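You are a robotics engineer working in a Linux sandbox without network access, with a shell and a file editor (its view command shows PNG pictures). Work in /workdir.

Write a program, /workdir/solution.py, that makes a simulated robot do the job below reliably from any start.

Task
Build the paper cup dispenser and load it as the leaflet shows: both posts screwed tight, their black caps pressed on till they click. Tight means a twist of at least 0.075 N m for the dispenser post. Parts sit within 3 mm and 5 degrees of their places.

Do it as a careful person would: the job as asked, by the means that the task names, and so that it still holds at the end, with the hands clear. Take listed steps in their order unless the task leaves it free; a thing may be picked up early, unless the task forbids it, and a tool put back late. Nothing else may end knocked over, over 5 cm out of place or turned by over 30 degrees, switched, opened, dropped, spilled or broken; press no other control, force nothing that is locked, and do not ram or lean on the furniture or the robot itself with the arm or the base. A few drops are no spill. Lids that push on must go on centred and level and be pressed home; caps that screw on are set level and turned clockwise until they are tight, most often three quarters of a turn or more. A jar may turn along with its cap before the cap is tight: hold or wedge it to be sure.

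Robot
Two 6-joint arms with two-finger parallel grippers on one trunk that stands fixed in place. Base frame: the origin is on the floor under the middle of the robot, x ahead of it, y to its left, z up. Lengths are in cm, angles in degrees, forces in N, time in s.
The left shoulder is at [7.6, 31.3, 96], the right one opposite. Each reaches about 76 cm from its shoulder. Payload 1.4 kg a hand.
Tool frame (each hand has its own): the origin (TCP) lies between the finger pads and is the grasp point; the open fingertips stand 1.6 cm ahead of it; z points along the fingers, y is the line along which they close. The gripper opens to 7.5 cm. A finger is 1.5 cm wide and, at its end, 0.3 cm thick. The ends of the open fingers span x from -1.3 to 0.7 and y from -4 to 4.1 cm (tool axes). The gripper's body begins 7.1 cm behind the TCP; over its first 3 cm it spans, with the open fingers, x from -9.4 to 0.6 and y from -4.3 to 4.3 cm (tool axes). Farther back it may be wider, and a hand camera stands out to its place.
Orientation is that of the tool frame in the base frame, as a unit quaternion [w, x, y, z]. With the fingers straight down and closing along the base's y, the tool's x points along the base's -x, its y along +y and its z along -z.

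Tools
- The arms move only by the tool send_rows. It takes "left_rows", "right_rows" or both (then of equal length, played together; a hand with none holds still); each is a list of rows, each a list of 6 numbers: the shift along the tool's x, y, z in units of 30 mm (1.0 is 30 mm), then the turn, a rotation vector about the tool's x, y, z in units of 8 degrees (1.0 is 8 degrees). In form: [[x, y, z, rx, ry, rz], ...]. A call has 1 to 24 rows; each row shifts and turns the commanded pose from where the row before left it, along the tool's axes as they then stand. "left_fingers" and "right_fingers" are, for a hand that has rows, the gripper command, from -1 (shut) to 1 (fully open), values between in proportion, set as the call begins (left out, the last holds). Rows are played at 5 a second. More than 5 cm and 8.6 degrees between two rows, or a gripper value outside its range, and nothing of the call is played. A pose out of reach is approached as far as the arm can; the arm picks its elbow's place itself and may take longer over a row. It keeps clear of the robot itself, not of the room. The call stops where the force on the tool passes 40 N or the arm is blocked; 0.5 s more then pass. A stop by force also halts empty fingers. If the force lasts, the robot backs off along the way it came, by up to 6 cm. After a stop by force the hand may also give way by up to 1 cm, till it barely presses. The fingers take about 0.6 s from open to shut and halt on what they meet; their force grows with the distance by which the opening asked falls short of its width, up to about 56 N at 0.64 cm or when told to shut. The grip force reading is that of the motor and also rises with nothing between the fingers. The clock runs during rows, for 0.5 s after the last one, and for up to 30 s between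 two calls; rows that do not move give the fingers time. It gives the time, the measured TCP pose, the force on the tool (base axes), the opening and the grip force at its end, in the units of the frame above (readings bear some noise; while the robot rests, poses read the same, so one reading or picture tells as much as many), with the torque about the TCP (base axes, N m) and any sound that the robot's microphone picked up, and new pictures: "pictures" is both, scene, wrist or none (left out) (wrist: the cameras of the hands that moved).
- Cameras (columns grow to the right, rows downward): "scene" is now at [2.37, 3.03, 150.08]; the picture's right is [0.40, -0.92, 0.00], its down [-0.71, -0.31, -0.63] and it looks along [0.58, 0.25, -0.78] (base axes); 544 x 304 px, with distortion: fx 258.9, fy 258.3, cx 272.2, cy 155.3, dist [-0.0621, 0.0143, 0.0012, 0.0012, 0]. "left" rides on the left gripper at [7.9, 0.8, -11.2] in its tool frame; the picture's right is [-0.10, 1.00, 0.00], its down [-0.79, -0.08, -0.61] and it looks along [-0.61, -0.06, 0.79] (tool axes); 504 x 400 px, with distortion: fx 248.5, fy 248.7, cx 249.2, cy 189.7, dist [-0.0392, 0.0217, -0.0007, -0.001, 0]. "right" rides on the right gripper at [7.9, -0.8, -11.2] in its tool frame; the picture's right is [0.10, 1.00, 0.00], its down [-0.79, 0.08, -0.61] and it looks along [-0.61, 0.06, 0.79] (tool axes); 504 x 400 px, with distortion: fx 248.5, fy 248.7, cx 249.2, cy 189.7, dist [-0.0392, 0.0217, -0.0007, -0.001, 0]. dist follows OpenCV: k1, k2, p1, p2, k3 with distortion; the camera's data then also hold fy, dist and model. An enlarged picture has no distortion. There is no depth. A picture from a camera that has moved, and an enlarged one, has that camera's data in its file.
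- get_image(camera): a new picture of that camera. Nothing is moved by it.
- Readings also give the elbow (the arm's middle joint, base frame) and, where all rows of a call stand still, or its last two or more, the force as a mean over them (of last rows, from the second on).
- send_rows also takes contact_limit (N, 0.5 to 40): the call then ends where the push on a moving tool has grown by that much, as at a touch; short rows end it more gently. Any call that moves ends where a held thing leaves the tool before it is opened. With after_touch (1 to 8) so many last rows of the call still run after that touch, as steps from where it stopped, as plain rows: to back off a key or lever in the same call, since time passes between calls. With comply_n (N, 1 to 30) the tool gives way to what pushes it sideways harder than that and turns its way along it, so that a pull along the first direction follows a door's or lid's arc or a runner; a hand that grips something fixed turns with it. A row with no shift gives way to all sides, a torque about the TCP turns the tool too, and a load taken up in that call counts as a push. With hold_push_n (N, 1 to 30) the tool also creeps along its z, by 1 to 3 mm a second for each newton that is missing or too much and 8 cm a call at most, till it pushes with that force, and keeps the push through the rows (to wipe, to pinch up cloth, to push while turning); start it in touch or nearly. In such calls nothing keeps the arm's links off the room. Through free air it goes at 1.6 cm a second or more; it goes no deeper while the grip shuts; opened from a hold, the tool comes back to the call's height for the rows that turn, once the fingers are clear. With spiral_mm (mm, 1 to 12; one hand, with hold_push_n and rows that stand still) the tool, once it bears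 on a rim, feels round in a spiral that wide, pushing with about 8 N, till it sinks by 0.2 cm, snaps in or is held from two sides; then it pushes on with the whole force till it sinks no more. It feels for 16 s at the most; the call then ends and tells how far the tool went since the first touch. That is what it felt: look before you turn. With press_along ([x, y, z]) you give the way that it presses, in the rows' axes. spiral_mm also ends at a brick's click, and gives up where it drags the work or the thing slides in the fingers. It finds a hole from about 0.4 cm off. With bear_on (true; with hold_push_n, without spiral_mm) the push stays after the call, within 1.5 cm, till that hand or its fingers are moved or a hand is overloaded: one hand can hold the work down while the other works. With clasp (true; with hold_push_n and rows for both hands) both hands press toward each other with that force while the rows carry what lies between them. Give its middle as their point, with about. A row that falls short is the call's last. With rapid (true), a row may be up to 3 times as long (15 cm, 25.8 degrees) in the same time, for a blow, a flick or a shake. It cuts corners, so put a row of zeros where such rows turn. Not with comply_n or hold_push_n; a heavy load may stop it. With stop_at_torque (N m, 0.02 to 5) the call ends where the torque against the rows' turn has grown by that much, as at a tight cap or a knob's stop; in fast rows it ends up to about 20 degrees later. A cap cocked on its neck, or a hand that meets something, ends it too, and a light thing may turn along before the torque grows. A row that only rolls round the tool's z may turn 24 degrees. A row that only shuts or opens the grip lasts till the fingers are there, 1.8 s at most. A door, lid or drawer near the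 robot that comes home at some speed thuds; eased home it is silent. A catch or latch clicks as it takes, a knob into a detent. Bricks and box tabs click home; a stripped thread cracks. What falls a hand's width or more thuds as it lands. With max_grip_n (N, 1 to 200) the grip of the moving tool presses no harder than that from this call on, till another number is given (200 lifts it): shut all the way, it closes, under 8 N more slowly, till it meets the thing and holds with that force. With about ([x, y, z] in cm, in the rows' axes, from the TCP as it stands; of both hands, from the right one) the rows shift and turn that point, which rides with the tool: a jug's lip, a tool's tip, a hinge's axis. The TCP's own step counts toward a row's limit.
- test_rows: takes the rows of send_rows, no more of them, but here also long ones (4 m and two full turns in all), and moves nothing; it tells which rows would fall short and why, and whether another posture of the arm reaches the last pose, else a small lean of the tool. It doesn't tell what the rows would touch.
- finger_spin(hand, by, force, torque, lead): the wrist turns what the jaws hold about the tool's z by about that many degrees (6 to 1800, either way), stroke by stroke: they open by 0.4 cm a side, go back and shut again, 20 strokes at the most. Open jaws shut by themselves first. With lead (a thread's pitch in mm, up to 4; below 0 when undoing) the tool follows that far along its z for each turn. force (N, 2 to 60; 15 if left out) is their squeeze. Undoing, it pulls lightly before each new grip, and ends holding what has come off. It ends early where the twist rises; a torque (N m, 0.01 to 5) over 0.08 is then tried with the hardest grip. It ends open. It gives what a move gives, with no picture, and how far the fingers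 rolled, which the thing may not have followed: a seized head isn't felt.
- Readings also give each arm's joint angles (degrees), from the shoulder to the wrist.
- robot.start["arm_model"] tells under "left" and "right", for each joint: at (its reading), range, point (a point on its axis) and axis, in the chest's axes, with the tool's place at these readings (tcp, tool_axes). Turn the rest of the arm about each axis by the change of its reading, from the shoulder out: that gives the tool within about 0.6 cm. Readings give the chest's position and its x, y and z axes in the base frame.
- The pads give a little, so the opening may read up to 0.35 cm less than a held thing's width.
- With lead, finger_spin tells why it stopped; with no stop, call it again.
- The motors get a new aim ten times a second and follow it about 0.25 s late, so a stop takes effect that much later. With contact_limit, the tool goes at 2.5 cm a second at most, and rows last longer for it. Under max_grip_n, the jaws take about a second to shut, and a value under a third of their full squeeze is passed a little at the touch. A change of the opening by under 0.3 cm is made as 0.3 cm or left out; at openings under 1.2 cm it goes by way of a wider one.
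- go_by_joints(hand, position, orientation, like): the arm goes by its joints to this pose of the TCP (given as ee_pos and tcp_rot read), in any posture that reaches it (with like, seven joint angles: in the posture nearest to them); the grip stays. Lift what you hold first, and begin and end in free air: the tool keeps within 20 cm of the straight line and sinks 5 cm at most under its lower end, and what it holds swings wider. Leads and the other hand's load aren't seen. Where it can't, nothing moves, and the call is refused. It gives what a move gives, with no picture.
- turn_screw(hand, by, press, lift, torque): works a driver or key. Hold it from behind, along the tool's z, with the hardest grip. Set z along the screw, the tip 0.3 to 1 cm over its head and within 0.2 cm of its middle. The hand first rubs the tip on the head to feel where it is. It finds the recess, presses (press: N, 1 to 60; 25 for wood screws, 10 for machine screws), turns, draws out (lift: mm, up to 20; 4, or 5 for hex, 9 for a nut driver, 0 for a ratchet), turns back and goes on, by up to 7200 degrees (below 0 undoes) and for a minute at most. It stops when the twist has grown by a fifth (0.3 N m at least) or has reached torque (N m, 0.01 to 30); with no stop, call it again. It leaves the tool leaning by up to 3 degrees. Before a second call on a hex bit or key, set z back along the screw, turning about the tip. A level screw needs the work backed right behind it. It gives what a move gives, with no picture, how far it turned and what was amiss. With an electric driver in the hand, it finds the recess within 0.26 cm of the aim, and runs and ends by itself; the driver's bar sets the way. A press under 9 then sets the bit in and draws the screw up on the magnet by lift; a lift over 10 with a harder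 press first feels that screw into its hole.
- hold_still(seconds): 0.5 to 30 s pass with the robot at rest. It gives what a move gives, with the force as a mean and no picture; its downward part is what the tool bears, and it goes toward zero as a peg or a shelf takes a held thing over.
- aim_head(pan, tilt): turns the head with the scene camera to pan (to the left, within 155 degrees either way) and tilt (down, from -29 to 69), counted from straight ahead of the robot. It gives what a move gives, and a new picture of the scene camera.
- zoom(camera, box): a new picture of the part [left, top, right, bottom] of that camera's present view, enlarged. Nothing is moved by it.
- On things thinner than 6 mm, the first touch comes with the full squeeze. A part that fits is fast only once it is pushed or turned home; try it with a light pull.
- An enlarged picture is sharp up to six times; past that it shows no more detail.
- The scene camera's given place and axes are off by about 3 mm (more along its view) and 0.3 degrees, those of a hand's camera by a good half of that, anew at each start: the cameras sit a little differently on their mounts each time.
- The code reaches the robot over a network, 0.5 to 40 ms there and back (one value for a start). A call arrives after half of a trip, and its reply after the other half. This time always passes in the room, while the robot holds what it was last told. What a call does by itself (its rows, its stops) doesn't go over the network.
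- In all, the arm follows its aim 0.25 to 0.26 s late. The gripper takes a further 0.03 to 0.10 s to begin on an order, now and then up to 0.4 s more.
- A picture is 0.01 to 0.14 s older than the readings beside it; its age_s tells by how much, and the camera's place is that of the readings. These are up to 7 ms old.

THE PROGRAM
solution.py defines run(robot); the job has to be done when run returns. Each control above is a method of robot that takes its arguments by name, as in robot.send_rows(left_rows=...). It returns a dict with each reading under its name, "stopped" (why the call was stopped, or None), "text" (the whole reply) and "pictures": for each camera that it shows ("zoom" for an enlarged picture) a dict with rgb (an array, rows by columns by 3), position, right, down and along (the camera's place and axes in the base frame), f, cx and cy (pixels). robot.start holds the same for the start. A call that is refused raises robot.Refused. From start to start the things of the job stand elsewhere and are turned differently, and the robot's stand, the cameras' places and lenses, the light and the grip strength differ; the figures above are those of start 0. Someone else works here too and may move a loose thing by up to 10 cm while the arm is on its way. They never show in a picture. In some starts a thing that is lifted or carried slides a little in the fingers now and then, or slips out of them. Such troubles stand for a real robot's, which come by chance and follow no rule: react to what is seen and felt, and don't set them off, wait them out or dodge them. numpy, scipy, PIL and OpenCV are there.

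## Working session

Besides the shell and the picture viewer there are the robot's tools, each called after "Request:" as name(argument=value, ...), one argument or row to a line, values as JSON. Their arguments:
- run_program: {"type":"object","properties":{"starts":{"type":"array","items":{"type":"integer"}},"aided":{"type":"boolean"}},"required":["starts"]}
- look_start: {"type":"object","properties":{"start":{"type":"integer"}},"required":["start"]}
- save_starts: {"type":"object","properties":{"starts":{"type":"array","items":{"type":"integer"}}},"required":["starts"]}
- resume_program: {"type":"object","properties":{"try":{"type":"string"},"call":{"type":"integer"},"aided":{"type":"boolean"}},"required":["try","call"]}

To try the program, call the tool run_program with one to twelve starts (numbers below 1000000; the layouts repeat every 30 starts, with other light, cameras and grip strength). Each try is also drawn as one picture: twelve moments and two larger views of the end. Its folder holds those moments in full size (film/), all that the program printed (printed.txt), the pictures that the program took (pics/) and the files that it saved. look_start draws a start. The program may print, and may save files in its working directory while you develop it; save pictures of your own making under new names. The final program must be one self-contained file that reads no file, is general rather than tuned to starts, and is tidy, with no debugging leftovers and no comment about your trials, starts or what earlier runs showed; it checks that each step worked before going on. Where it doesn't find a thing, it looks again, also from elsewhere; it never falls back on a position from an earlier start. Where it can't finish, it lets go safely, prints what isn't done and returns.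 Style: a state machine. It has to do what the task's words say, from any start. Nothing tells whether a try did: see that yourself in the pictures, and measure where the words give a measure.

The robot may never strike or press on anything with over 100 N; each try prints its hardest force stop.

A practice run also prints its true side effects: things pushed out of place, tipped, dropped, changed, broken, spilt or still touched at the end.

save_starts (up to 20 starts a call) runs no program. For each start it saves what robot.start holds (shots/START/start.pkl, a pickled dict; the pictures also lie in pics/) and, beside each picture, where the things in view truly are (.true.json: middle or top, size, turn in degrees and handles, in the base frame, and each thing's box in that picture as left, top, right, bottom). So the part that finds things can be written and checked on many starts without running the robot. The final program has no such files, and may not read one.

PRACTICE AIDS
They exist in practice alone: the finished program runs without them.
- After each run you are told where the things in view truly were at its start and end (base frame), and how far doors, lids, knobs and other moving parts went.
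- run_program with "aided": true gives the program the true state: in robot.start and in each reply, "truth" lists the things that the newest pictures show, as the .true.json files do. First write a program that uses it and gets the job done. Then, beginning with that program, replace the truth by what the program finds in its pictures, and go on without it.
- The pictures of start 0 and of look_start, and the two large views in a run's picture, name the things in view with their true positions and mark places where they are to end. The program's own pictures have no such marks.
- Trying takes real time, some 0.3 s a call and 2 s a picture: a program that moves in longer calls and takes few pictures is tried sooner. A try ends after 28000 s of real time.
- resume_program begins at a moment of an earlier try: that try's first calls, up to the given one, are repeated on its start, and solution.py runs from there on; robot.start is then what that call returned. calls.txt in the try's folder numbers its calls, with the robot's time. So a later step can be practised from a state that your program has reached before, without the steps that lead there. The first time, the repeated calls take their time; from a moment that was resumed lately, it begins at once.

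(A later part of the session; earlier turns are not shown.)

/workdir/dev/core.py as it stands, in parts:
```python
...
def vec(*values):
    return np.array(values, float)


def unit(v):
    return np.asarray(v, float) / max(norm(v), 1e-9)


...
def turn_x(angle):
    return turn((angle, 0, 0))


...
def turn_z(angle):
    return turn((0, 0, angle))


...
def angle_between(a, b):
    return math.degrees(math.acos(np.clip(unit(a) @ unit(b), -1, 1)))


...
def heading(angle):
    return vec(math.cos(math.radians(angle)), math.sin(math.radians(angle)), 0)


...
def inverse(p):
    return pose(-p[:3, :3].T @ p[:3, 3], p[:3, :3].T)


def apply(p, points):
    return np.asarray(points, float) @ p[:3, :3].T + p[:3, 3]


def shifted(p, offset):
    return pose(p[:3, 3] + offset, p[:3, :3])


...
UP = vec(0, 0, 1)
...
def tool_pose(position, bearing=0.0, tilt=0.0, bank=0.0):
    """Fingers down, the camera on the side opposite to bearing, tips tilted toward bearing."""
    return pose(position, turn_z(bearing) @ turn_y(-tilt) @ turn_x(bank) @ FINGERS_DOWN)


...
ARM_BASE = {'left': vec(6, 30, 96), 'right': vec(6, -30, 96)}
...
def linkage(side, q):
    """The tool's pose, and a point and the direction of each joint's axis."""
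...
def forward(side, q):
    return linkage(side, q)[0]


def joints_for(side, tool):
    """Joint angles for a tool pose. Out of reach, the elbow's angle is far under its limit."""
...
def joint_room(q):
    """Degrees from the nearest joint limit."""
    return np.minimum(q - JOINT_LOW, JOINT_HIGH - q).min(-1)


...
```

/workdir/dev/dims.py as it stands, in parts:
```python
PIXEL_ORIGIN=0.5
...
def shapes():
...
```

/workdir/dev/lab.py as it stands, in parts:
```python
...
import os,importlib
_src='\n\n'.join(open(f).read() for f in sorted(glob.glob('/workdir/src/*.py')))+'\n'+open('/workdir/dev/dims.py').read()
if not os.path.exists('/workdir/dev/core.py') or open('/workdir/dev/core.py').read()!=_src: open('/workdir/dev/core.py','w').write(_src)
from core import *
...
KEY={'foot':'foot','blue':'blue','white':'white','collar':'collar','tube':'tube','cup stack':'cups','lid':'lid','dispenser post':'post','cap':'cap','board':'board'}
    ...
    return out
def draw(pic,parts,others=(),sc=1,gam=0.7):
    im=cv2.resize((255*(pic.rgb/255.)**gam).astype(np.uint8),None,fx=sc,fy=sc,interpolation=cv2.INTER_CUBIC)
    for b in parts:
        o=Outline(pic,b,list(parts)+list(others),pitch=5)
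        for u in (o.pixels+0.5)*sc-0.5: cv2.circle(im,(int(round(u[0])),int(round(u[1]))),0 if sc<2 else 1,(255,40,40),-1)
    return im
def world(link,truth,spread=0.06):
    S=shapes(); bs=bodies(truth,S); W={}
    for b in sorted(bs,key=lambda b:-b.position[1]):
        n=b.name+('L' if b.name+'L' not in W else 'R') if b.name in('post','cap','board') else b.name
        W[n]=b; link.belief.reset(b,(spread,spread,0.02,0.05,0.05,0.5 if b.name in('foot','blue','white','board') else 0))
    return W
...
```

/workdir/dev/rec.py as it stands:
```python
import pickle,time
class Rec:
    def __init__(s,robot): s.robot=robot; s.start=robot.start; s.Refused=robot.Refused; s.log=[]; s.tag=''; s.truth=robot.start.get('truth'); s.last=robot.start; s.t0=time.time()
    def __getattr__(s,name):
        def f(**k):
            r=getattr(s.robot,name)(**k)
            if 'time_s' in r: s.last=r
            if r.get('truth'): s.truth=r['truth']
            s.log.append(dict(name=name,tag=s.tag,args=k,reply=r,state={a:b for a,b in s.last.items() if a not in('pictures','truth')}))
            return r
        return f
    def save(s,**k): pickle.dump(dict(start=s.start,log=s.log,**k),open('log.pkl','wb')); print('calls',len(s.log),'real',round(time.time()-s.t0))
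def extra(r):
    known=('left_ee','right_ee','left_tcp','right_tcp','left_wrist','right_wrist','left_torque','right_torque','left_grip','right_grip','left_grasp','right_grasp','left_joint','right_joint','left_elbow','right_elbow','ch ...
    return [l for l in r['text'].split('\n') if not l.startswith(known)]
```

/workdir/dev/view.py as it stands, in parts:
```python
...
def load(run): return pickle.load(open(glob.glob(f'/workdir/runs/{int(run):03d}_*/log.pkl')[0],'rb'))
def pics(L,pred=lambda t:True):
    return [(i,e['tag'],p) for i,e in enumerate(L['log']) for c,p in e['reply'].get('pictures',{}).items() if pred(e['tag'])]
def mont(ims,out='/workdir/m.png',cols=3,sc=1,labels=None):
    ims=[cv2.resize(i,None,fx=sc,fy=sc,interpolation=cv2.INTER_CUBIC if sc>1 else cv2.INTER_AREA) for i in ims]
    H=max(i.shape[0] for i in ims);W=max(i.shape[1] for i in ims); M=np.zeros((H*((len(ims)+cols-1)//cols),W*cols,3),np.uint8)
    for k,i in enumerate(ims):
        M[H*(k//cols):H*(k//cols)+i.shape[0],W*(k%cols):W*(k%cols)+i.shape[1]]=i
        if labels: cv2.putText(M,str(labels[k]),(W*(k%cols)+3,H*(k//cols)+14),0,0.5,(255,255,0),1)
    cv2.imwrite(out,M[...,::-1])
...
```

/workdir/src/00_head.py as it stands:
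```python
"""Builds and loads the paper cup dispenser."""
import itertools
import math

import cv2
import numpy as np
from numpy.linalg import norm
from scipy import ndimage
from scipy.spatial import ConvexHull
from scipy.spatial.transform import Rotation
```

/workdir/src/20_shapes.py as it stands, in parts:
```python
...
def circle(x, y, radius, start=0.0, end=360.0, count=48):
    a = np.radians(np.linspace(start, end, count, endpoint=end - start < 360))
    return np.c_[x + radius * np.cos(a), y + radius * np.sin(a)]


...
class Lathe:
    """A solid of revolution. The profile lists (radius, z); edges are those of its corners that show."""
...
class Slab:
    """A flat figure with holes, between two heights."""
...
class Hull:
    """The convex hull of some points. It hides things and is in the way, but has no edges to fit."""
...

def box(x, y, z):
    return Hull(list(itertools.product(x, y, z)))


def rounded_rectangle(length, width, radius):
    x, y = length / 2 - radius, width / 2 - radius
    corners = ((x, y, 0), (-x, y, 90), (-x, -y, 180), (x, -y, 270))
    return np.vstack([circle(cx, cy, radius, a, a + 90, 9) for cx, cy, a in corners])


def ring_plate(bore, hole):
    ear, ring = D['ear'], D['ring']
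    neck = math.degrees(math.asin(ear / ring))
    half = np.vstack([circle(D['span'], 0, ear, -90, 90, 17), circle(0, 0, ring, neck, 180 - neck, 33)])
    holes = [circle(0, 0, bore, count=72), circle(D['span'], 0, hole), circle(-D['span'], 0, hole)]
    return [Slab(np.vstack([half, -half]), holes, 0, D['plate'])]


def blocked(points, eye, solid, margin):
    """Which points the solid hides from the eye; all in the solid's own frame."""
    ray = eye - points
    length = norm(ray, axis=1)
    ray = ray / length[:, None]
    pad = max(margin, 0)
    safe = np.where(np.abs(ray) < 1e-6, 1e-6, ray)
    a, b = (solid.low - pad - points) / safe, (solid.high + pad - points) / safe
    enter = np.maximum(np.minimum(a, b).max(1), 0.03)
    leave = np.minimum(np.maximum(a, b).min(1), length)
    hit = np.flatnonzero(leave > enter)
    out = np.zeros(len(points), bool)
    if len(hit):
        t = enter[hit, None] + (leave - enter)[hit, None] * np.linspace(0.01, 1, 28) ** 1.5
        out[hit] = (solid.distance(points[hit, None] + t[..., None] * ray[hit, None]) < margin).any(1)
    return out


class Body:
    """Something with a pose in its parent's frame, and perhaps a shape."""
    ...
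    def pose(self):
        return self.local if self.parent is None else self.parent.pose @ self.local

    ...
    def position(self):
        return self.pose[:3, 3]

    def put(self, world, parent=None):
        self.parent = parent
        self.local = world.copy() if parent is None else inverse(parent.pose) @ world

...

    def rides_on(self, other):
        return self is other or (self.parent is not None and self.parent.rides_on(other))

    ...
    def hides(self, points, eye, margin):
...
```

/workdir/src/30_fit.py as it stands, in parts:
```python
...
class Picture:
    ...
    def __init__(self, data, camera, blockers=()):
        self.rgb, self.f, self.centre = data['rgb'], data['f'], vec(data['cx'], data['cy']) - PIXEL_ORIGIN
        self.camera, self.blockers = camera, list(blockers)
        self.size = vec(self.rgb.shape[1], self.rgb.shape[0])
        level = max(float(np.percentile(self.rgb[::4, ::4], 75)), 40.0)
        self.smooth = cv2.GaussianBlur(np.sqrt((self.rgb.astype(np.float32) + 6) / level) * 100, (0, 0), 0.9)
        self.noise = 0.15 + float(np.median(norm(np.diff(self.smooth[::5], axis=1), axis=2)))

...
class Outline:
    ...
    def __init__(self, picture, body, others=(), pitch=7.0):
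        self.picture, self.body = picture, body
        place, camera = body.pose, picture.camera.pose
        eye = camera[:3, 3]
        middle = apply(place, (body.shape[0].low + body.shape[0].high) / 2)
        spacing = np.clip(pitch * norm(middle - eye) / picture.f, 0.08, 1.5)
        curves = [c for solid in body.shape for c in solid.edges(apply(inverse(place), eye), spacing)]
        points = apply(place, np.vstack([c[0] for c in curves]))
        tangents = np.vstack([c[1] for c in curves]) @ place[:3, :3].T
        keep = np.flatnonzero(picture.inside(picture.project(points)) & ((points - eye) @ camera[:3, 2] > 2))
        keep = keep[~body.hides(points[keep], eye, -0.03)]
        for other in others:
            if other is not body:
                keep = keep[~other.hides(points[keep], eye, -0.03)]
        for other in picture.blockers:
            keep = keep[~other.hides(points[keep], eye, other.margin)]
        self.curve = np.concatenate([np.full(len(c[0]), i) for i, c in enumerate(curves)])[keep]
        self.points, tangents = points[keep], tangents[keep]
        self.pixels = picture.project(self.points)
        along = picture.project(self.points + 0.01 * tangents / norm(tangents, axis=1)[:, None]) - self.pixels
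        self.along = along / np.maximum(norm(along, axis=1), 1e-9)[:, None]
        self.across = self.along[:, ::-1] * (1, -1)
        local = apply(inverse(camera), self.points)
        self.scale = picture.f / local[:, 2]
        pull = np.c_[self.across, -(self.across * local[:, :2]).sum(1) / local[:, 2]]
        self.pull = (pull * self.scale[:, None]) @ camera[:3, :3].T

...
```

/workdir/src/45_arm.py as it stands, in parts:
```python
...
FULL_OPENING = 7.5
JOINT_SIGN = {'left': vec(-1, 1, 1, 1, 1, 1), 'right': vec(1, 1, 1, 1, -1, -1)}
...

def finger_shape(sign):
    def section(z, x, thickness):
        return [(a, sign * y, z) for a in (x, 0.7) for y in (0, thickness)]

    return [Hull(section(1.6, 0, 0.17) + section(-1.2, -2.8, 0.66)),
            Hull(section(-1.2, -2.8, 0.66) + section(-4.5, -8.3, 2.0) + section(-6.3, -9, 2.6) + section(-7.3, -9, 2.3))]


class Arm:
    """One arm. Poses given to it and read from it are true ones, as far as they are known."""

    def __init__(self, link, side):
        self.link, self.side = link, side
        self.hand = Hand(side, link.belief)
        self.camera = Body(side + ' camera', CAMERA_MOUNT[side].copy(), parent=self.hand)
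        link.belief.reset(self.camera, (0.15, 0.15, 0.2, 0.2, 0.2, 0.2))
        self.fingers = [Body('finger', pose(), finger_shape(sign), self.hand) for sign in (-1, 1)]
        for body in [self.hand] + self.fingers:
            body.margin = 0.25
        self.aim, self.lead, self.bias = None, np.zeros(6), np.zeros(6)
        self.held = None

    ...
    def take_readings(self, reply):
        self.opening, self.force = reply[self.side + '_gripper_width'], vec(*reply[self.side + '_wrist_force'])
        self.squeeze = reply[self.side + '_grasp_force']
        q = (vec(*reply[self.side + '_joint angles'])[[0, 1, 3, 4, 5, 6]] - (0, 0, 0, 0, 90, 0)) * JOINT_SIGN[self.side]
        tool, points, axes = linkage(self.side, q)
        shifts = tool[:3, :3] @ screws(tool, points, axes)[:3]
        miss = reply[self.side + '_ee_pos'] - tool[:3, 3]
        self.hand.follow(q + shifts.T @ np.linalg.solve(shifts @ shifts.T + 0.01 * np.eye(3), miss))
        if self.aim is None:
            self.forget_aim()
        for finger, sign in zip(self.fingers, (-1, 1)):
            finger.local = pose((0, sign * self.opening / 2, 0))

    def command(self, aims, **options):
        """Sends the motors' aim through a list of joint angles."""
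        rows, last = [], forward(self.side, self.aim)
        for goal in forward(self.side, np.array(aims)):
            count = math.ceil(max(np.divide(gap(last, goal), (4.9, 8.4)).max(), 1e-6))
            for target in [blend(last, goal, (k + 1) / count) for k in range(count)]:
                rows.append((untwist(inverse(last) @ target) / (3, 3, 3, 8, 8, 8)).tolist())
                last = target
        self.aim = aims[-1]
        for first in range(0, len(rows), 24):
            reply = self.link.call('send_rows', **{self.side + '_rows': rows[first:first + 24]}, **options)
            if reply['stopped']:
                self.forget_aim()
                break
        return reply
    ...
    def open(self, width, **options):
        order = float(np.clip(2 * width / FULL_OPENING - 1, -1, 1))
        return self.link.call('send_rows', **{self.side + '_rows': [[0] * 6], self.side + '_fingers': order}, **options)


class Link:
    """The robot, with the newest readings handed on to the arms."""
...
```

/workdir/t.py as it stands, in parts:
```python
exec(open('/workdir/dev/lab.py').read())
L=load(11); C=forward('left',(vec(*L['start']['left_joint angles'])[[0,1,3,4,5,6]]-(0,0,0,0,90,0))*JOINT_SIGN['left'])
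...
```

```bash
cd /workdir; python3 - <<'E'
s=open('src/20_shapes.py').read()
a=s.index("def ring_plate"); b=s.index("def blocked"); s=s[:a]+s[b:]
s=s.replace('''def box(x, y, z):''','''class Balls:
    """Some spheres, given as rows of x, y, z and radius."""
    clear = False

    def __init__(self, balls):
        self.balls = balls
        self.low, self.high = (balls[:, :3] - balls[:, 3:]).min(0), (balls[:, :3] + balls[:, 3:]).max(0)

    def distance(self, p):
        return (cdist(p.reshape(-1, 3), self.balls[:, :3]) - self.balls[:, 3]).min(1).reshape(p.shape[:-1])


def box(x, y, z):''')
s=s.replace('''    def rides_on(self, other):''','''    def corners(self, heights=None):
        """The corners of the box round the body, or round its stretch between two heights."""
        ranges = np.c_[np.min([s.low for s in self.shape], 0), np.max([s.high for s in self.shape], 0)]
        return apply(self.pose, list(itertools.product(ranges[0], ranges[1], heights or ranges[2])))

    def rides_on(self, other):''')
s+='''

def skin(shape, spacing):
    """Points spread over a shape's surface."""
    low, high = np.min([s.low for s in shape], 0), np.max([s.high for s in shape], 0)
    lines = [np.linspace(a, b, int((b - a) / 0.15) + 2) for a, b in zip(low, high)]
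    grid = np.stack(np.meshgrid(*lines), -1).reshape(-1, 3)
    points = grid[np.abs(np.min([solid.distance(grid) for solid in shape], 0)) < 0.07]
    points = points[np.argsort(-norm(points - (low + high) / 2, axis=1))]
    return points[np.unique(np.floor(points / spacing), axis=0, return_index=True)[1]]
'''
open('src/20_shapes.py','w').write(s)
s=open('src/00_head.py').read()
s=s.replace("from scipy.spatial import ConvexHull\n","from scipy.sparse.csgraph import dijkstra\nfrom scipy.spatial import ConvexHull\nfrom scipy.spatial.distance import cdist\n").replace("import itertools\n","import collections\nimport itertools\n")
open('src/00_head.py','w').write(s)
s=open('src/30_fit.py').read().replace("- PIXEL_ORIGIN","- 0.5"); open('src/30_fit.py','w').write(s)
E
cat > src/25_parts.py <<'E'
# ---------------------------------------------------------------- the parts
# Each part has its origin in the middle of its underside as the leaflet has it, and z up.

TABLE = 73.0
POST_SPAN = 5.2
PAD, FINGERTIP = vec(0, 0, 0), vec(0.15, 0, 0.9)  # the points of the tool that take long and short things

Grasp = collections.namedtuple('Grasp', 'tool width opening cost')


def grasps(places, tilts, width, opening, point):
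    """Grasps at some places on a part, each given as x, z, bearing and cost."""
    return [Grasp(tool_pose((x, 0, z), bearing, tilt) @ pose(-point), width, opening, cost + (tilt / 90) ** 2)
            for x, z, bearing, cost in places for tilt in tilts]


def round_grasps(costs, width, opening, point=PAD):
    return grasps([(0, z, 0, cost) for z, cost in costs.items()], np.arange(-98, 99, 7), width, opening, point)


def ring_plate(bore, hole):
    ear, ring = 1.3, 3.6
    neck = math.degrees(math.asin(ear / ring))
    half = np.vstack([circle(POST_SPAN, 0, ear, -90, 90, 17), circle(0, 0, ring, neck, 180 - neck, 33)])
    holes = [circle(0, 0, bore, count=72), circle(POST_SPAN, 0, hole), circle(-POST_SPAN, 0, hole)]
    return [Slab(np.vstack([half, -half]), holes, 0, 0.8)]


def stud(x):
    return Lathe([(0, 1.2), (0.3, 1.2), (0.3, 2.22), (0, 2.3)], at=(x, 0))


class Kind:
    """A kind of part: its shape, how it may be held, and how it goes onto the dispenser.

    Heights are those of the part's origin over the foot's: meets where it first touches the dispenser,
    released where the hand may let go at the highest, and seat where it ends.
    """

    def __init__(self, name, shape, holds=(), force=0, meets=0.0, released=None, seat=0.0, flips=False):
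        self.name, self.shape, self.grasps, self.force = name, shape, holds, force
        self.meets, self.released, self.seat = meets, released or seat, seat
        self.round = isinstance(shape[0], Lathe)
        self.height = max(solid.high[2] for solid in shape)
        self.radius = shape[0].high[1]
        self.turns = [pose(rotation=turn_z(angle)) for angle in range(0, 360, 10 if self.round else 180)]
        self.sides = [pose()] + ([pose((0, 0, self.height), turn_x(180))] if flips else [])
        self.skin = skin(shape, 0.9) if holds else None


EAR_GRASPS = grasps([(-5.0, 0.4, 0, 0), (5.2, 0.4, 0, 0.3)], np.arange(-28, 57, 7), 2.6, 4.6, FINGERTIP)

BOARD = Kind('board', [Slab(rounded_rectangle(22, 27, 0.2), [], 0, 0.8)])
FOOT = Kind('foot', [Slab(rounded_rectangle(15.2, 9.6, 2), [], 0, 1.2), stud(POST_SPAN), stud(-POST_SPAN)])
POST = Kind('post', [Lathe([(0, 0), (0.9, 0), (0.9, 7), (0.6, 7), (0.6, 16.6), (0.4, 16.6), (0.4, 18.6), (0, 18.6)])],
            round_grasps({8.6: 0.1, 10.4: 0, 12.2: 0, 13.7: 0.2, 15.2: 0.4}, 1.2, 3.6), force=35, meets=2.3, seat=1.6)
BLUE_PLATE = Kind('blue plate', ring_plate(2.6, 0.7), EAR_GRASPS, force=45, meets=19.8, released=13.0, seat=8.2, flips=True)
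COLLAR = Kind('collar', [Lathe([(2.3, 0), (2.55, 0), (2.55, 0.8), (3.05, 0.8), (3.05, 2.2), (2.8, 2.2), (2.8, 1.2), (2.3, 1.2)])],
              round_grasps({1.9: 0}, 6.1, 7.5, FINGERTIP), force=12, meets=9.0, seat=8.2)
TUBE = Kind('tube', [Lathe([(2.58, 0), (2.75, 0), (2.75, 10), (2.58, 10)], edges=(1, 2), clear=True)],
            round_grasps({5.5: 0.2, 7.0: 0, 8.2: 0, 9.0: 0.3}, 5.5, 7.5), force=20, meets=10.4, seat=9.4, flips=True)
WHITE_PLATE = Kind('white plate', ring_plate(2.8, 0.47), EAR_GRASPS, force=45, meets=19.8, seat=17.8, flips=True)
CAP = Kind('cap', [Lathe([(0, 0), (0.85, 0), (0.85, 1.6), (0.5, 2), (0, 2)])],
           round_grasps({1.2: 0}, 1.7, 3.7, FINGERTIP), force=30, meets=19.8, released=19.2, seat=18.6)
CUPS = Kind('cups', [Lathe([(0, 0), (1.65, 0), (2.25, 4.3), (2.42, 4.3), (2.42, 11.2), (2.2, 11.2), (1.6, 7), (0, 7)], edges=(1, 3, 4, 5))],
            round_grasps({7.0: 0.6, 8.6: 0.3, 10.0: 0}, 4.84, 7.2), force=12, meets=19.4, released=14.5, seat=5.1)
LID = Kind('lid', [Lathe([(0, 0), (2.5, 0), (2.5, 0.7), (2.75, 0.7), (2.75, 1), (0.6, 1.3), (0.6, 1.8), (0.85, 1.8), (0.85, 2.8), (0, 2.8)],
                         edges=(1, 3, 4, 7, 8))],
           round_grasps({2.4: 0}, 1.7, 3.7, FINGERTIP), force=30, meets=19.4, seat=18.7)


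class Part(Body):
    """A part of some kind. Its parent is None on the table, else the hand or the foot that carries it."""

    def __init__(self, kind, local):
        super().__init__(kind.name, local, kind.shape)
        self.kind = kind

    @property
    def middle(self):
        return apply(self.pose, (0, 0, self.kind.height / 2))
E
cat > src/50_planner.py <<'E'
# ---------------------------------------------------------------- planning

LEVER = vec(42, 45, 35, 24, 17, 10) * math.pi / 180  # cm that a degree of each joint moves the hand

Transfer = collections.namedtuple('Transfer', 'cost arm grasp pick place')


def upright_path(tool, heights):
    """Poses straight above some tool poses, stacked along a new first axis."""
    out = np.repeat(tool[None], len(heights), 0)
    out[..., 2, 3] += np.reshape(heights, (-1,) + (1,) * (tool.ndim - 2))
    return out


def posture_cost(q):
    """Grows toward the joints' limits, and a little with a twisted wrist."""
    return (np.maximum(14 - joint_room(q), 0) / 9) ** 2 + (q[..., 4] / 70) ** 2 + (q[..., 5] / 130) ** 2


def crowding_cost(room):
    return np.where(room < 0.1, np.inf, 1.5 * np.maximum(1 - room / 0.8, 0) ** 2)


class Planner:
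    """Finds grasps and ways that keep the arms clear of everything known."""

    def __init__(self, arms, things):
        self.arms, self.things = arms, things

    def room(self, arm, q, opening, load=None, skip=()):
        """The least distance from the arm, and from the points of its load, to anything else, at each of some postures."""
        if len(q) > 400:
            return np.concatenate([self.room(arm, q[k:k + 400], opening, load, skip) for k in range(0, len(q), 400)])
        balls = arm.balls(q, opening, load).reshape(-1, 4)
        points, radii = np.ascontiguousarray(balls[:, :3].T), balls[:, 3]
        least = np.minimum(points[2] - TABLE - radii, 3.0)
        bodies = [t for t in self.things if t not in skip and t.parent is not arm.hand]
        for body in bodies + [other.body for other in self.arms.values() if other is not arm]:
            corners = body.corners()
            near = np.flatnonzero(points[2] - radii < corners[:, 2].max() + 3)
            for axis in (1, 0):
                span = corners[:, axis]
                near = near[np.abs(points[axis, near] - span.mean()) - radii[near] < np.ptp(span) / 2 + 3]
            if len(near):
                least[near] = np.minimum(least[near], body.distance(balls[near, :3]) - radii[near])
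        return least.reshape(len(q), -1).min(1)

    def path_cost(self, arm, paths, opening, skip=()):
        """The cost of each of some short paths, given as tool poses stacked by step and then by path."""
        q = joints_for(arm.side, paths)
        cost = np.where(joint_room(q).min(0) > 2, posture_cost(q).max(0), np.inf)
        room = np.full(len(cost), 3.0)
        for step in q:
            alive = np.flatnonzero(np.isfinite(cost) & (room >= 0.1))
            if len(alive):
                room[alive] = np.minimum(room[alive], self.room(arm, step[alive], opening, skip=skip))
        return cost + crowding_cost(room)

    def pick_costs(self, arm, part, tools, opening):
        """The cost of reaching in to each tool pose and of lifting the part from there."""
        cost = self.path_cost(arm, np.stack([tools @ pose((0, 0, -back)) for back in (0, 2, 4.5)]), opening)
        lifted = joints_for(arm.side, upright_path(tools, [3])[0])
        return np.where(joint_room(lifted) > 2, cost, np.inf)

    def place_costs(self, arm, part, tools, grasp, drop):
        """The cost of lowering the part by drop to each tool pose, of letting go and of drawing back."""
        down = upright_path(tools, np.linspace(0, drop, 2 + int(drop / 3)))
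        cost = self.path_cost(arm, down, grasp.width, [part])
        alive = np.isfinite(cost)
        if alive.any():
            away = np.stack([tools[alive] @ pose((0, 0, -back)) for back in (0, 2, 4.5)])
            cost[alive] = np.maximum(cost[alive], self.path_cost(arm, away, release_opening(grasp), [part]))
        return cost

    def transfer(self, part, targets, drop, arms=None, extra=lambda grasp: 0):
        """The best way to take a part and lower it by drop to one of some poses, or None."""
        kind, options, best = part.kind, [], None
        starts = np.array([part.pose @ side @ turned for side in kind.sides for turned in kind.turns])
        ends = np.array([target @ turned for target in targets for turned in kind.turns])
        for arm, grasp in itertools.product(arms or self.arms.values(), kind.grasps):
            floors = [reach_costs(arm, places @ grasp.tool, rise) for places, rise in ((starts, 3), (ends, drop))]
            options.append((grasp.cost + extra(grasp) + floors[0].min() + floors[1].min(), arm, grasp, floors))
        for floor, arm, grasp, (to_pick, to_place) in sorted(options, key=lambda option: option[0]):
            if floor >= (best.cost if best else np.inf):
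                break
            picks, places = starts[np.isfinite(to_pick)], ends[np.isfinite(to_place)]
            pick_costs = self.pick_costs(arm, part, picks @ grasp.tool, grasp.opening)
            if floor - to_pick.min() + pick_costs.min() >= (best.cost if best else np.inf):
                continue
            place_costs = self.place_costs(arm, part, places @ grasp.tool, grasp, drop)
            cost = grasp.cost + extra(grasp) + pick_costs.min() + place_costs.min()
            if cost < (best.cost if best else np.inf):
                best = Transfer(cost, arm, grasp, inverse(part.pose) @ picks[pick_costs.argmin()], places[place_costs.argmin()])
        return best

    def route(self, arm, goal, opening, load=None):
        """Postures that lead from the present one to the goal, each with the room that it has, or None."""
        ends = np.array([arm.q, goal])
        end_room, end_places = self.room(arm, ends, opening, load), forward(arm.side, ends)[:, :3, 3]
        for margin in (1.8, 0.9, 0.4):
            def needed(q):
                away = cdist(forward(arm.side, q)[:, :3, 3], end_places)
                return np.minimum((end_room - 0.25 * np.abs(end_room) - 0.05 + 0.05 * margin * away).min(1), margin)

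            nodes = via_postures(arm.side, ends)
            nodes = np.vstack([ends, nodes[self.room(arm, nodes, opening, load) > needed(nodes)]])
            lengths, edges = cdist(nodes * LEVER, nodes * LEVER) + 3, {}
            for _ in range(150):
                total, before = dijkstra(lengths, indices=0, return_predecessors=True)
                if not np.isfinite(total[1]):
                    break
                chain = [1]
                while chain[0]:
                    chain.insert(0, before[chain[0]])
                for a, b in zip(chain, chain[1:]):
                    if (a, b) not in edges:
                        q = np.linspace(nodes[a], nodes[b], int(lengths[a, b] / 1.2))[1:]
                        room = self.room(arm, q, opening, load)
                        if (room < needed(q)).any():
                            lengths[a, b] = lengths[b, a] = np.inf
                            break
                        edges[a, b] = np.c_[q, room]
                else:
                    steps = np.vstack([edges[edge] for edge in zip(chain, chain[1:])])
                    return steps[:, :6], steps[:, 6]
        return None


def release_opening(grasp):
    return min(grasp.width + 1.2, FULL_OPENING)


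def reach_costs(arm, tools, rise):
    q = joints_for(arm.side, upright_path(tools, [0, rise]))
    return np.where(joint_room(q).min(0) > 2, posture_cost(q).max(0), np.inf)


def via_postures(side, ends):
    """Postures to pass through: ways out from both ends, and others high up between them."""
    rng, tools = np.random.default_rng(0), []
    for tool in forward(side, ends):
        inward = unit((ARM_BASE[side] - tool[:3, 3]) * (1, 1, 0))
        ways = [UP, -tool[:3, 2], unit(UP + inward)] + [turn_z(angle) @ inward for angle in (-50, -25, 0, 25, 50)]
        tools += [shifted(tool, way * length) for way in ways for length in (4, 8, 14)]
    first, last = forward(side, ends)
    for share in np.linspace(0, 1, 40):
        q = ends[0] + share * (ends[1] - ends[0])
        place = ARM_BASE[side] * (1, 1, 0) + rng.uniform(26, 46) * heading(q[0] + rng.normal(0, 8)) + UP * rng.uniform(90, 112)
        tools.append(pose(place, forward(side, q)[:3, :3]))
    q = joints_for(side, np.array(tools))
    return q[joint_room(q) > 1]
E
python3 - <<'E'
s=open('/workdir/src/45_arm.py').read()
a=s.index("def finger_shape"); b=s.index("class Arm")
s=s[:a]+'''FINGER = np.array([(1.6, 0, 0.17), (-1.2, -2.8, 0.66), (-4.5, -8.3, 2.0), (-6.3, -9, 2.6), (-7.3, -9, 2.3)])  # z, least x, thickness


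def finger_shape(sign):
    sections = [[(x, sign * y, z) for x in (back, 0.7) for y in (0, thickness)] for z, back, thickness in FINGER]
    return [Hull(sections[0] + sections[1]), Hull(sum(sections[1:], []))]


def finger_balls():
    balls = []
    for z in (1.6, 1.1, 0.6, 0, -0.6, -1.2, -1.9, -2.7, -3.6, -4.5, -5.4, -6.3):
        back, thickness = (np.interp(-z, -FINGER[:, 0], FINGER[:, k]) for k in (1, 2))
        count = 2 + int((0.7 - back) / (0.7 if z > -2 else 1.0))
        balls += [(x, y, z, 0) for x in np.linspace(back, 0.7, count) for y in (0, thickness)]
    return np.array(balls)


def hand_balls(sign):
    """Spheres, with some margin, round the palm, the gripper's motor, the camera and its bar."""
    palm = [(x, y, -7.2, 0.85) for x in np.linspace(-8.9, 0.2, 9) for y in np.linspace(-3.8, 3.8, 8)]
    rim = [(x, y, z, r) for x, y, z, r in np.add(palm, (0, 0, -1.1, 0)) if abs(y) > 3.7 or abs(x + 4.35) > 4.5]
    motor = [(-4.4, 0, z, 3.4) for z in np.arange(-10.5, -21, -2)]
    bar = [(x, sign * 0.06 * (x + 4.4), -12.3, 0.85) for x in np.arange(-1, 8, 0.9)]
    return np.array(palm + rim + motor + bar + [(8.9, sign * y, -12.1, 1.8) for y in (0.2, 1.4)])


def limb_balls(side, q):
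    """Spheres round the wrist and the forearm."""
    _, points, axes = linkage(side, q)
    elbow, wrist, cross = points[:, 2], points[:, 3], points[:, 4]
    balls = [(cross - 4.5 * axes[:, 4], 3.6), (cross - 7.5 * axes[:, 4], 3.8), ((cross + wrist) / 2, 4.5)]
    balls += [(wrist + share * (elbow - wrist), 5.5) for share in np.linspace(0, 1, 6)]
    return np.stack([np.c_[middle, np.full(len(q), radius)] for middle, radius in balls], 1)


FINGER_BALLS = finger_balls()


'''+s[b:]
s=s.replace('''        for body in [self.hand] + self.fingers:
            body.margin = 0.25
''','''        self.hand_balls = hand_balls(JOINT_SIGN[side][4])
        self.body = Body(side + ' arm', pose())
''')
s=s.replace('''            finger.local = pose((0, sign * self.opening / 2, 0))

''','''            finger.local = pose((0, sign * self.opening / 2, 0))
        balls = self.balls(self.q[None], self.opening)[0]
        self.body.shape = [Balls(balls[balls[:, 3] > 1]), Balls(np.maximum(balls[balls[:, 3] <= 1][::3], (-np.inf,) * 3 + (0.9,)))]

    def balls(self, q, opening, load=None):
        """Spheres round the arm and its load at each of some postures."""
        finger = FINGER_BALLS + (0, opening / 2, 0, 0)
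        local = [finger, finger * (1, -1, 1, 1), self.hand_balls]
        if load is not None:
            local.append(np.c_[load, np.full(len(load), 0.1)])
        local, tool = np.vstack(local), forward(self.side, q)
        middles = local[:, :3] @ tool[:, :3, :3].transpose(0, 2, 1) + tool[:, None, :3, 3]
        radii = np.broadcast_to(local[:, 3:], middles.shape[:2] + (1,))
        return np.concatenate([np.concatenate([middles, radii], -1), limb_balls(self.side, q)], 1)

''')
open('/workdir/src/45_arm.py','w').write(s)
s=open('/workdir/src/30_fit.py').read().replace("other.hides(points[keep], eye, other.margin)","other.hides(points[keep], eye, 0.25)"); open('/workdir/src/30_fit.py','w').write(s)
E
mv dev/dims.py dev/old_dims.py; python3 - <<'E'
s=open('/workdir/dev/lab.py').read()
s=s.replace("+'\\n'+open('/workdir/dev/dims.py').read()","")
a=s.index("KEY="); b=s.index("def draw")
s=s[:a]+'''KEY={'foot':FOOT,'blue':BLUE_PLATE,'white':WHITE_PLATE,'collar':COLLAR,'tube':TUBE,'cup stack':CUPS,'lid':LID,'dispenser post':POST,'cap':CAP,'board':BOARD}
def bodies(truth):
    out=[]
    for t in truth:
        k=[v for a,v in KEY.items() if a in t['name']]
        if not k: continue
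        k=k[-1]; Rm=turn_z(t['yaw'])@turn_x(t['tilt'])
        out.append(Part(k,pose([*t['centre'][:2],t['foot_top_z'][0]],Rm) if t['tilt']<3 else pose(t['centre'],Rm)@pose((0,0,-k.height/2))))
    return out
'''+s[b:]
s=s.replace("S=shapes(); bs=bodies(truth,S)","bs=bodies(truth)").replace("n=b.name+('L' if b.name+'L' not in W else 'R') if b.name in('post','cap','board') else b.name","n=b.name+('L' if b.name+'L' not in W else 'R') if b.name in('post','cap','board') else b.name.split()[0]").replace("in('foot','blue','white','board')","in('foot','blue plate','white plate','board')")
open('/workdir/dev/lab.py','w').write(s)
E
cat > dev/plantest.py <<'E'
exec(open('/workdir/dev/lab.py').read())
LAY=pickle.load(open('/workdir/dev/layouts.pkl','rb'))
class Fake: pass
for s in (map(int,sys.argv[1:]) if sys.argv[1:] else range(30)):
    f=Fake(); f.start=pickle.load(open(f'/workdir/shots/{s}/start.pkl','rb')); link=Link(f); W=world(link,LAY[s])
    for n in('post','board'):
        if n+'R' not in W: W[n+'R']=Part(W[n+'L'].kind,shifted(W[n+'L'].pose,(0,-64 if n=='post' else -50,0)))
    for a in link.arms.values(): a.body.shape=[Balls(np.array([[0,0,0,1.]]))]
    P=Planner(link.arms,list(W.values())); foot=W['foot']; sg=np.sign(foot.pose[1,0]); out=[]; t0=time.time()
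    for n,x in (('postL',1),('postR',-1),('blue',0),('collar',0),('tube',0),('white',0),('capL',1),('capR',-1),('cups',0),('lid',0)):
        if n not in W: out.append(n+':?'); continue
        p=W[n]; k=p.kind; T=foot.pose@pose((x*sg*5.2,0,k.released))
        t=P.transfer(p,[T],k.meets-k.released+1.5)
        if t:
            th=angle_between(t.grasp.tool[:3,2],-UP)*np.sign(t.grasp.tool[0,2])
            out.append('%s:%s%.1f/%d'%(n[:4],t.arm.side[0],t.cost,th))
        else: out.append(n[:4]+':NONE')
        p.put(foot.pose@pose((x*sg*5.2,0,k.seat-(0.4 if k is POST else 0))),foot)
    print(s,foot.position[:2].round(),' '.join(out),'%.0fs'%(time.time()-t0),flush=True)
E
python3 dev/plantest.py
```

```text
0 [55. 16.] post:l0.2/34 post:r0.3/49 blue:NONE coll:NONE tube:l0.5/56 whit:NONE capL:l0.8/21 capR:l0.9/27 cups:r0.6/70 lid:l0.4/21 1s
1 [50.  6.] post:l0.1/27 post:r0.1/27 blue:NONE coll:NONE tube:l0.1/21 whit:r0.8/27 capL:l0.8/21 capR:r0.9/27 cups:r0.3/49 lid:l0.5/27 1s
2 [53. 13.] post:l0.2/34 post:r0.2/42 blue:l1.4/27 coll:NONE tube:l0.4/42 whit:l2.2/49 capL:NONE capR:l0.9/27 cups:r0.4/56 lid:l0.5/27 1s
3 [50. -2.] post:l0.1/27 post:r0.1/27 blue:l1.0/27 coll:NONE tube:l0.1/27 whit:r1.9/34 capL:l0.9/27 capR:r2.6/63 cups:r0.2/34 lid:r0.5/27 1s
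4 [50.  8.] post:l0.1/27 post:r0.1/27 blue:l2.0/42 coll:NONE tube:l1.1/-42 whit:r1.0/34 capL:l0.8/21 capR:r0.9/27 cups:l0.2/42 lid:l0.5/27 1s
5 [44.  3.] post:l0.1/27 post:r0.1/27 blue:l1.2/27 coll:NONE tube:l0.1/27 whit:r0.7/21 capL:l0.7/14 capR:r0.8/21 cups:l1.3/56 lid:r0.4/21 1s
6 [41. 11.] post:l0.1/27 post:r0.1/27 blue:l0.6/0 coll:NONE tube:l0.1/21 whit:r0.8/21 capL:NONE capR:r0.9/21 cups:r0.2/42 lid:l0.3/14 1s
7 [48.  6.] post:l0.1/27 post:r0.1/27 blue:NONE coll:NONE tube:l0.3/49 whit:r0.6/21 capL:l0.8/21 capR:l0.8/21 cups:r0.2/42 lid:r0.6/34 1s
8 [53.  2.] post:l0.1/27 post:r0.1/27 blue:l0.8/27 coll:l3.6/-42 tube:l2.0/-42 whit:NONE capL:l2.3/84 capR:NONE cups:r0.3/42 lid:r0.6/34 1s
9 [48. 13.] post:l0.1/27 post:r0.1/27 blue:l3.1/21 coll:NONE tube:l0.3/49 whit:r0.9/34 capL:NONE capR:l0.7/14 cups:r0.3/49 lid:l0.5/27 1s
10 [44.  4.] post:l0.1/27 post:r0.1/27 blue:l0.4/6 coll:l1.5/-27 tube:l0.2/34 whit:NONE capL:l0.7/14 capR:r2.5/84 cups:r0.2/34 lid:r0.5/21 1s
11 [48. 11.] post:l0.1/27 post:r0.1/27 blue:l0.8/14 coll:NONE tube:l1.2/-42 whit:l1.9/42 capL:l0.6/14 capR:l2.3/84 cups:l0.2/42 lid:l0.5/27 1s
12 [52.  7.] post:l0.1/27 post:r0.1/27 blue:NONE coll:NONE tube:l0.4/49 whit:r0.9/34 capL:l0.8/21 capR:l0.9/27 cups:r0.3/49 lid:l0.6/34 1s
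13 [50.  3.] post:l0.1/27 post:r0.1/27 blue:l0.8/21 coll:NONE tube:l0.1/27 whit:NONE capL:l0.8/21 capR:r0.9/27 cups:r0.3/49 lid:l0.5/27 1s
14 [54.  4.] post:l0.1/27 post:r0.1/27 blue:l0.9/27 coll:l5.0/-42 tube:l0.4/49 whit:NONE capL:l0.8/21 capR:r1.0/34 cups:r0.3/49 lid:r0.7/42 1s
15 [52.  3.] post:l0.2/34 post:r0.1/27 blue:l1.5/42 coll:NONE tube:l0.6/56 whit:r1.3/42 capL:l0.8/21 capR:r0.9/27 cups:r0.4/56 lid:r0.6/34 1s
16 [51.  7.] post:l0.1/27 post:r0.1/27 blue:l1.0/27 coll:NONE tube:l0.9/63 whit:r2.1/49 capL:l2.5/63 capR:l0.9/27 cups:r0.3/49 lid:l0.6/34 1s
17 [42.  3.] post:l0.1/27 post:r0.1/27 blue:l0.5/6 coll:l3.2/-42 tube:l0.1/27 whit:r1.2/27 capL:l0.8/14 capR:l0.8/21 cups:r0.1/27 lid:r0.4/21 1s
18 [47. -6.] post:l0.1/27 post:r0.1/27 blue:l1.1/34 coll:NONE tube:l2.1/-56 whit:r0.9/21 capL:NONE capR:r0.7/14 cups:r0.2/42 lid:r0.4/21 1s
19 [54.  3.] post:l0.1/27 post:r0.1/27 blue:l1.4/42 coll:NONE tube:l0.4/42 whit:r3.5/56 capL:l0.9/27 capR:? cups:r0.3/49 lid:r0.7/42 0s
20 [50. 12.] post:l0.1/27 post:r0.1/27 blue:l2.6/42 coll:NONE tube:l0.3/27 whit:r0.8/34 capL:l0.8/21 capR:l0.8/21 cups:l0.3/49 lid:l0.5/27 1s
21 [45.  8.] post:l0.1/27 post:r0.1/27 blue:l0.7/14 coll:NONE tube:l0.1/21 whit:r1.4/34 capL:l0.7/14 capR:l0.8/21 cups:r0.2/42 lid:l0.4/21 1s
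22 [50.  2.] post:l0.1/27 post:r0.1/27 blue:NONE coll:NONE tube:l0.1/21 whit:r0.9/27 capL:l1.2/21 capR:r0.8/21 cups:r0.3/49 lid:r0.5/27 1s
23 [42.  4.] post:l0.1/27 post:r0.1/27 blue:l1.1/21 coll:NONE tube:l0.1/21 whit:r0.6/14 capL:NONE capR:r0.7/14 cups:r0.1/27 lid:r0.4/21 1s
24 [47. 13.] post:l0.1/27 post:r0.1/27 blue:l1.0/14 coll:NONE tube:l0.1/21 whit:r1.3/42 capL:l0.6/14 capR:l0.8/14 cups:NONE lid:l0.3/14 1s
25 [42. -1.] post:l0.1/27 post:r0.1/27 blue:l0.5/14 coll:l2.3/-34 tube:l0.1/27 whit:r1.4/27 capL:l0.7/14 capR:r0.7/14 cups:r0.1/27 lid:r0.4/21 1s
26 [44. 15.] post:l0.1/27 post:r0.1/27 blue:l0.6/6 coll:NONE tube:l0.2/34 whit:l1.0/14 capL:l0.6/6 capR:l0.9/14 cups:l0.2/34 lid:l0.3/14 1s
27 [51. -6.] post:l0.1/27 post:r0.1/27 blue:l1.2/42 coll:NONE tube:l0.6/56 whit:r1.9/42 capL:l0.9/27 capR:r0.8/21 cups:r0.2/34 lid:r0.5/27 1s
28 [52.  4.] post:l0.1/27 post:r0.1/27 blue:l1.8/49 collar:? tube:l0.1/27 whit:r1.2/42 capL:l0.8/21 capR:r0.9/27 cups:r0.3/49 lid:l0.5/27 1s
29 [50. 12.] post:l0.1/27 post:r0.2/34 blue:l1.2/27 coll:NONE tube:l0.1/27 whit:l1.6/27 capL:l0.7/14 capR:r4.4/56 cups:r0.8/56 lid:l0.4/21 1s
```

```bash
cd /workdir; cat > t.py <<'E'
exec(open('/workdir/dev/lab.py').read())
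L=load(6); P=pics(L); print([(i,t) for i,t,p in P])
E
python3 t.py | cut -c1-1800
```

```text
[(6, 'full blue ring plate'), (7, 'blue ring plate'), (11, 'full blue ring plate'), (12, 'blue ring plate'), (16, 'full rubber collar'), (17, 'rubber collar'), (21, 'full rubber collar'), (22, 'rubber collar'), (26, 'full post capTrue'), (27, 'post capTrue'), (31, 'full dispenser foot'), (32, 'dispenser foot'), (37, 'full dispenser postTrue'), (38, 'dispenser postTrue'), (39, 'postz'), (40, 'postz'), (41, 'postz'), (45, 'full clear dispenser tube'), (46, 'clear dispenser tube'), (49, 'leaf'), (50, 'leaf'), (51, 'leaf'), (52, 'leaf'), (53, 'leaf'), (60, 'full white ring plate'), (61, 'white ring plate'), (65, 'full white ring plate'), (66, 'white ring plate'), (70, 'full dispenser lid'), (71, 'dispenser lid'), (75, 'full dispenser lid'), (76, 'dispenser lid'), (80, 'full post capFalse'), (81, 'post capFalse'), (86, 'full dispenser postFalse'), (87, 'dispenser postFalse'), (92, 'full tasting cup stack'), (93, 'tasting cup stack')]
```

```bash
cd /workdir; cat > t.py <<'E'
exec(open('/workdir/dev/lab.py').read())
L=load(6); P={i:p for i,t,p in pics(L)}
mont([(255*(P[i]['rgb'][::-1,::-1]/255.)**0.6).astype(np.uint8) for i in (17,22,12,66,76,81,93,46)],cols=4,sc=0.95)
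E
python3 t.py
```

```text
(no output)
```

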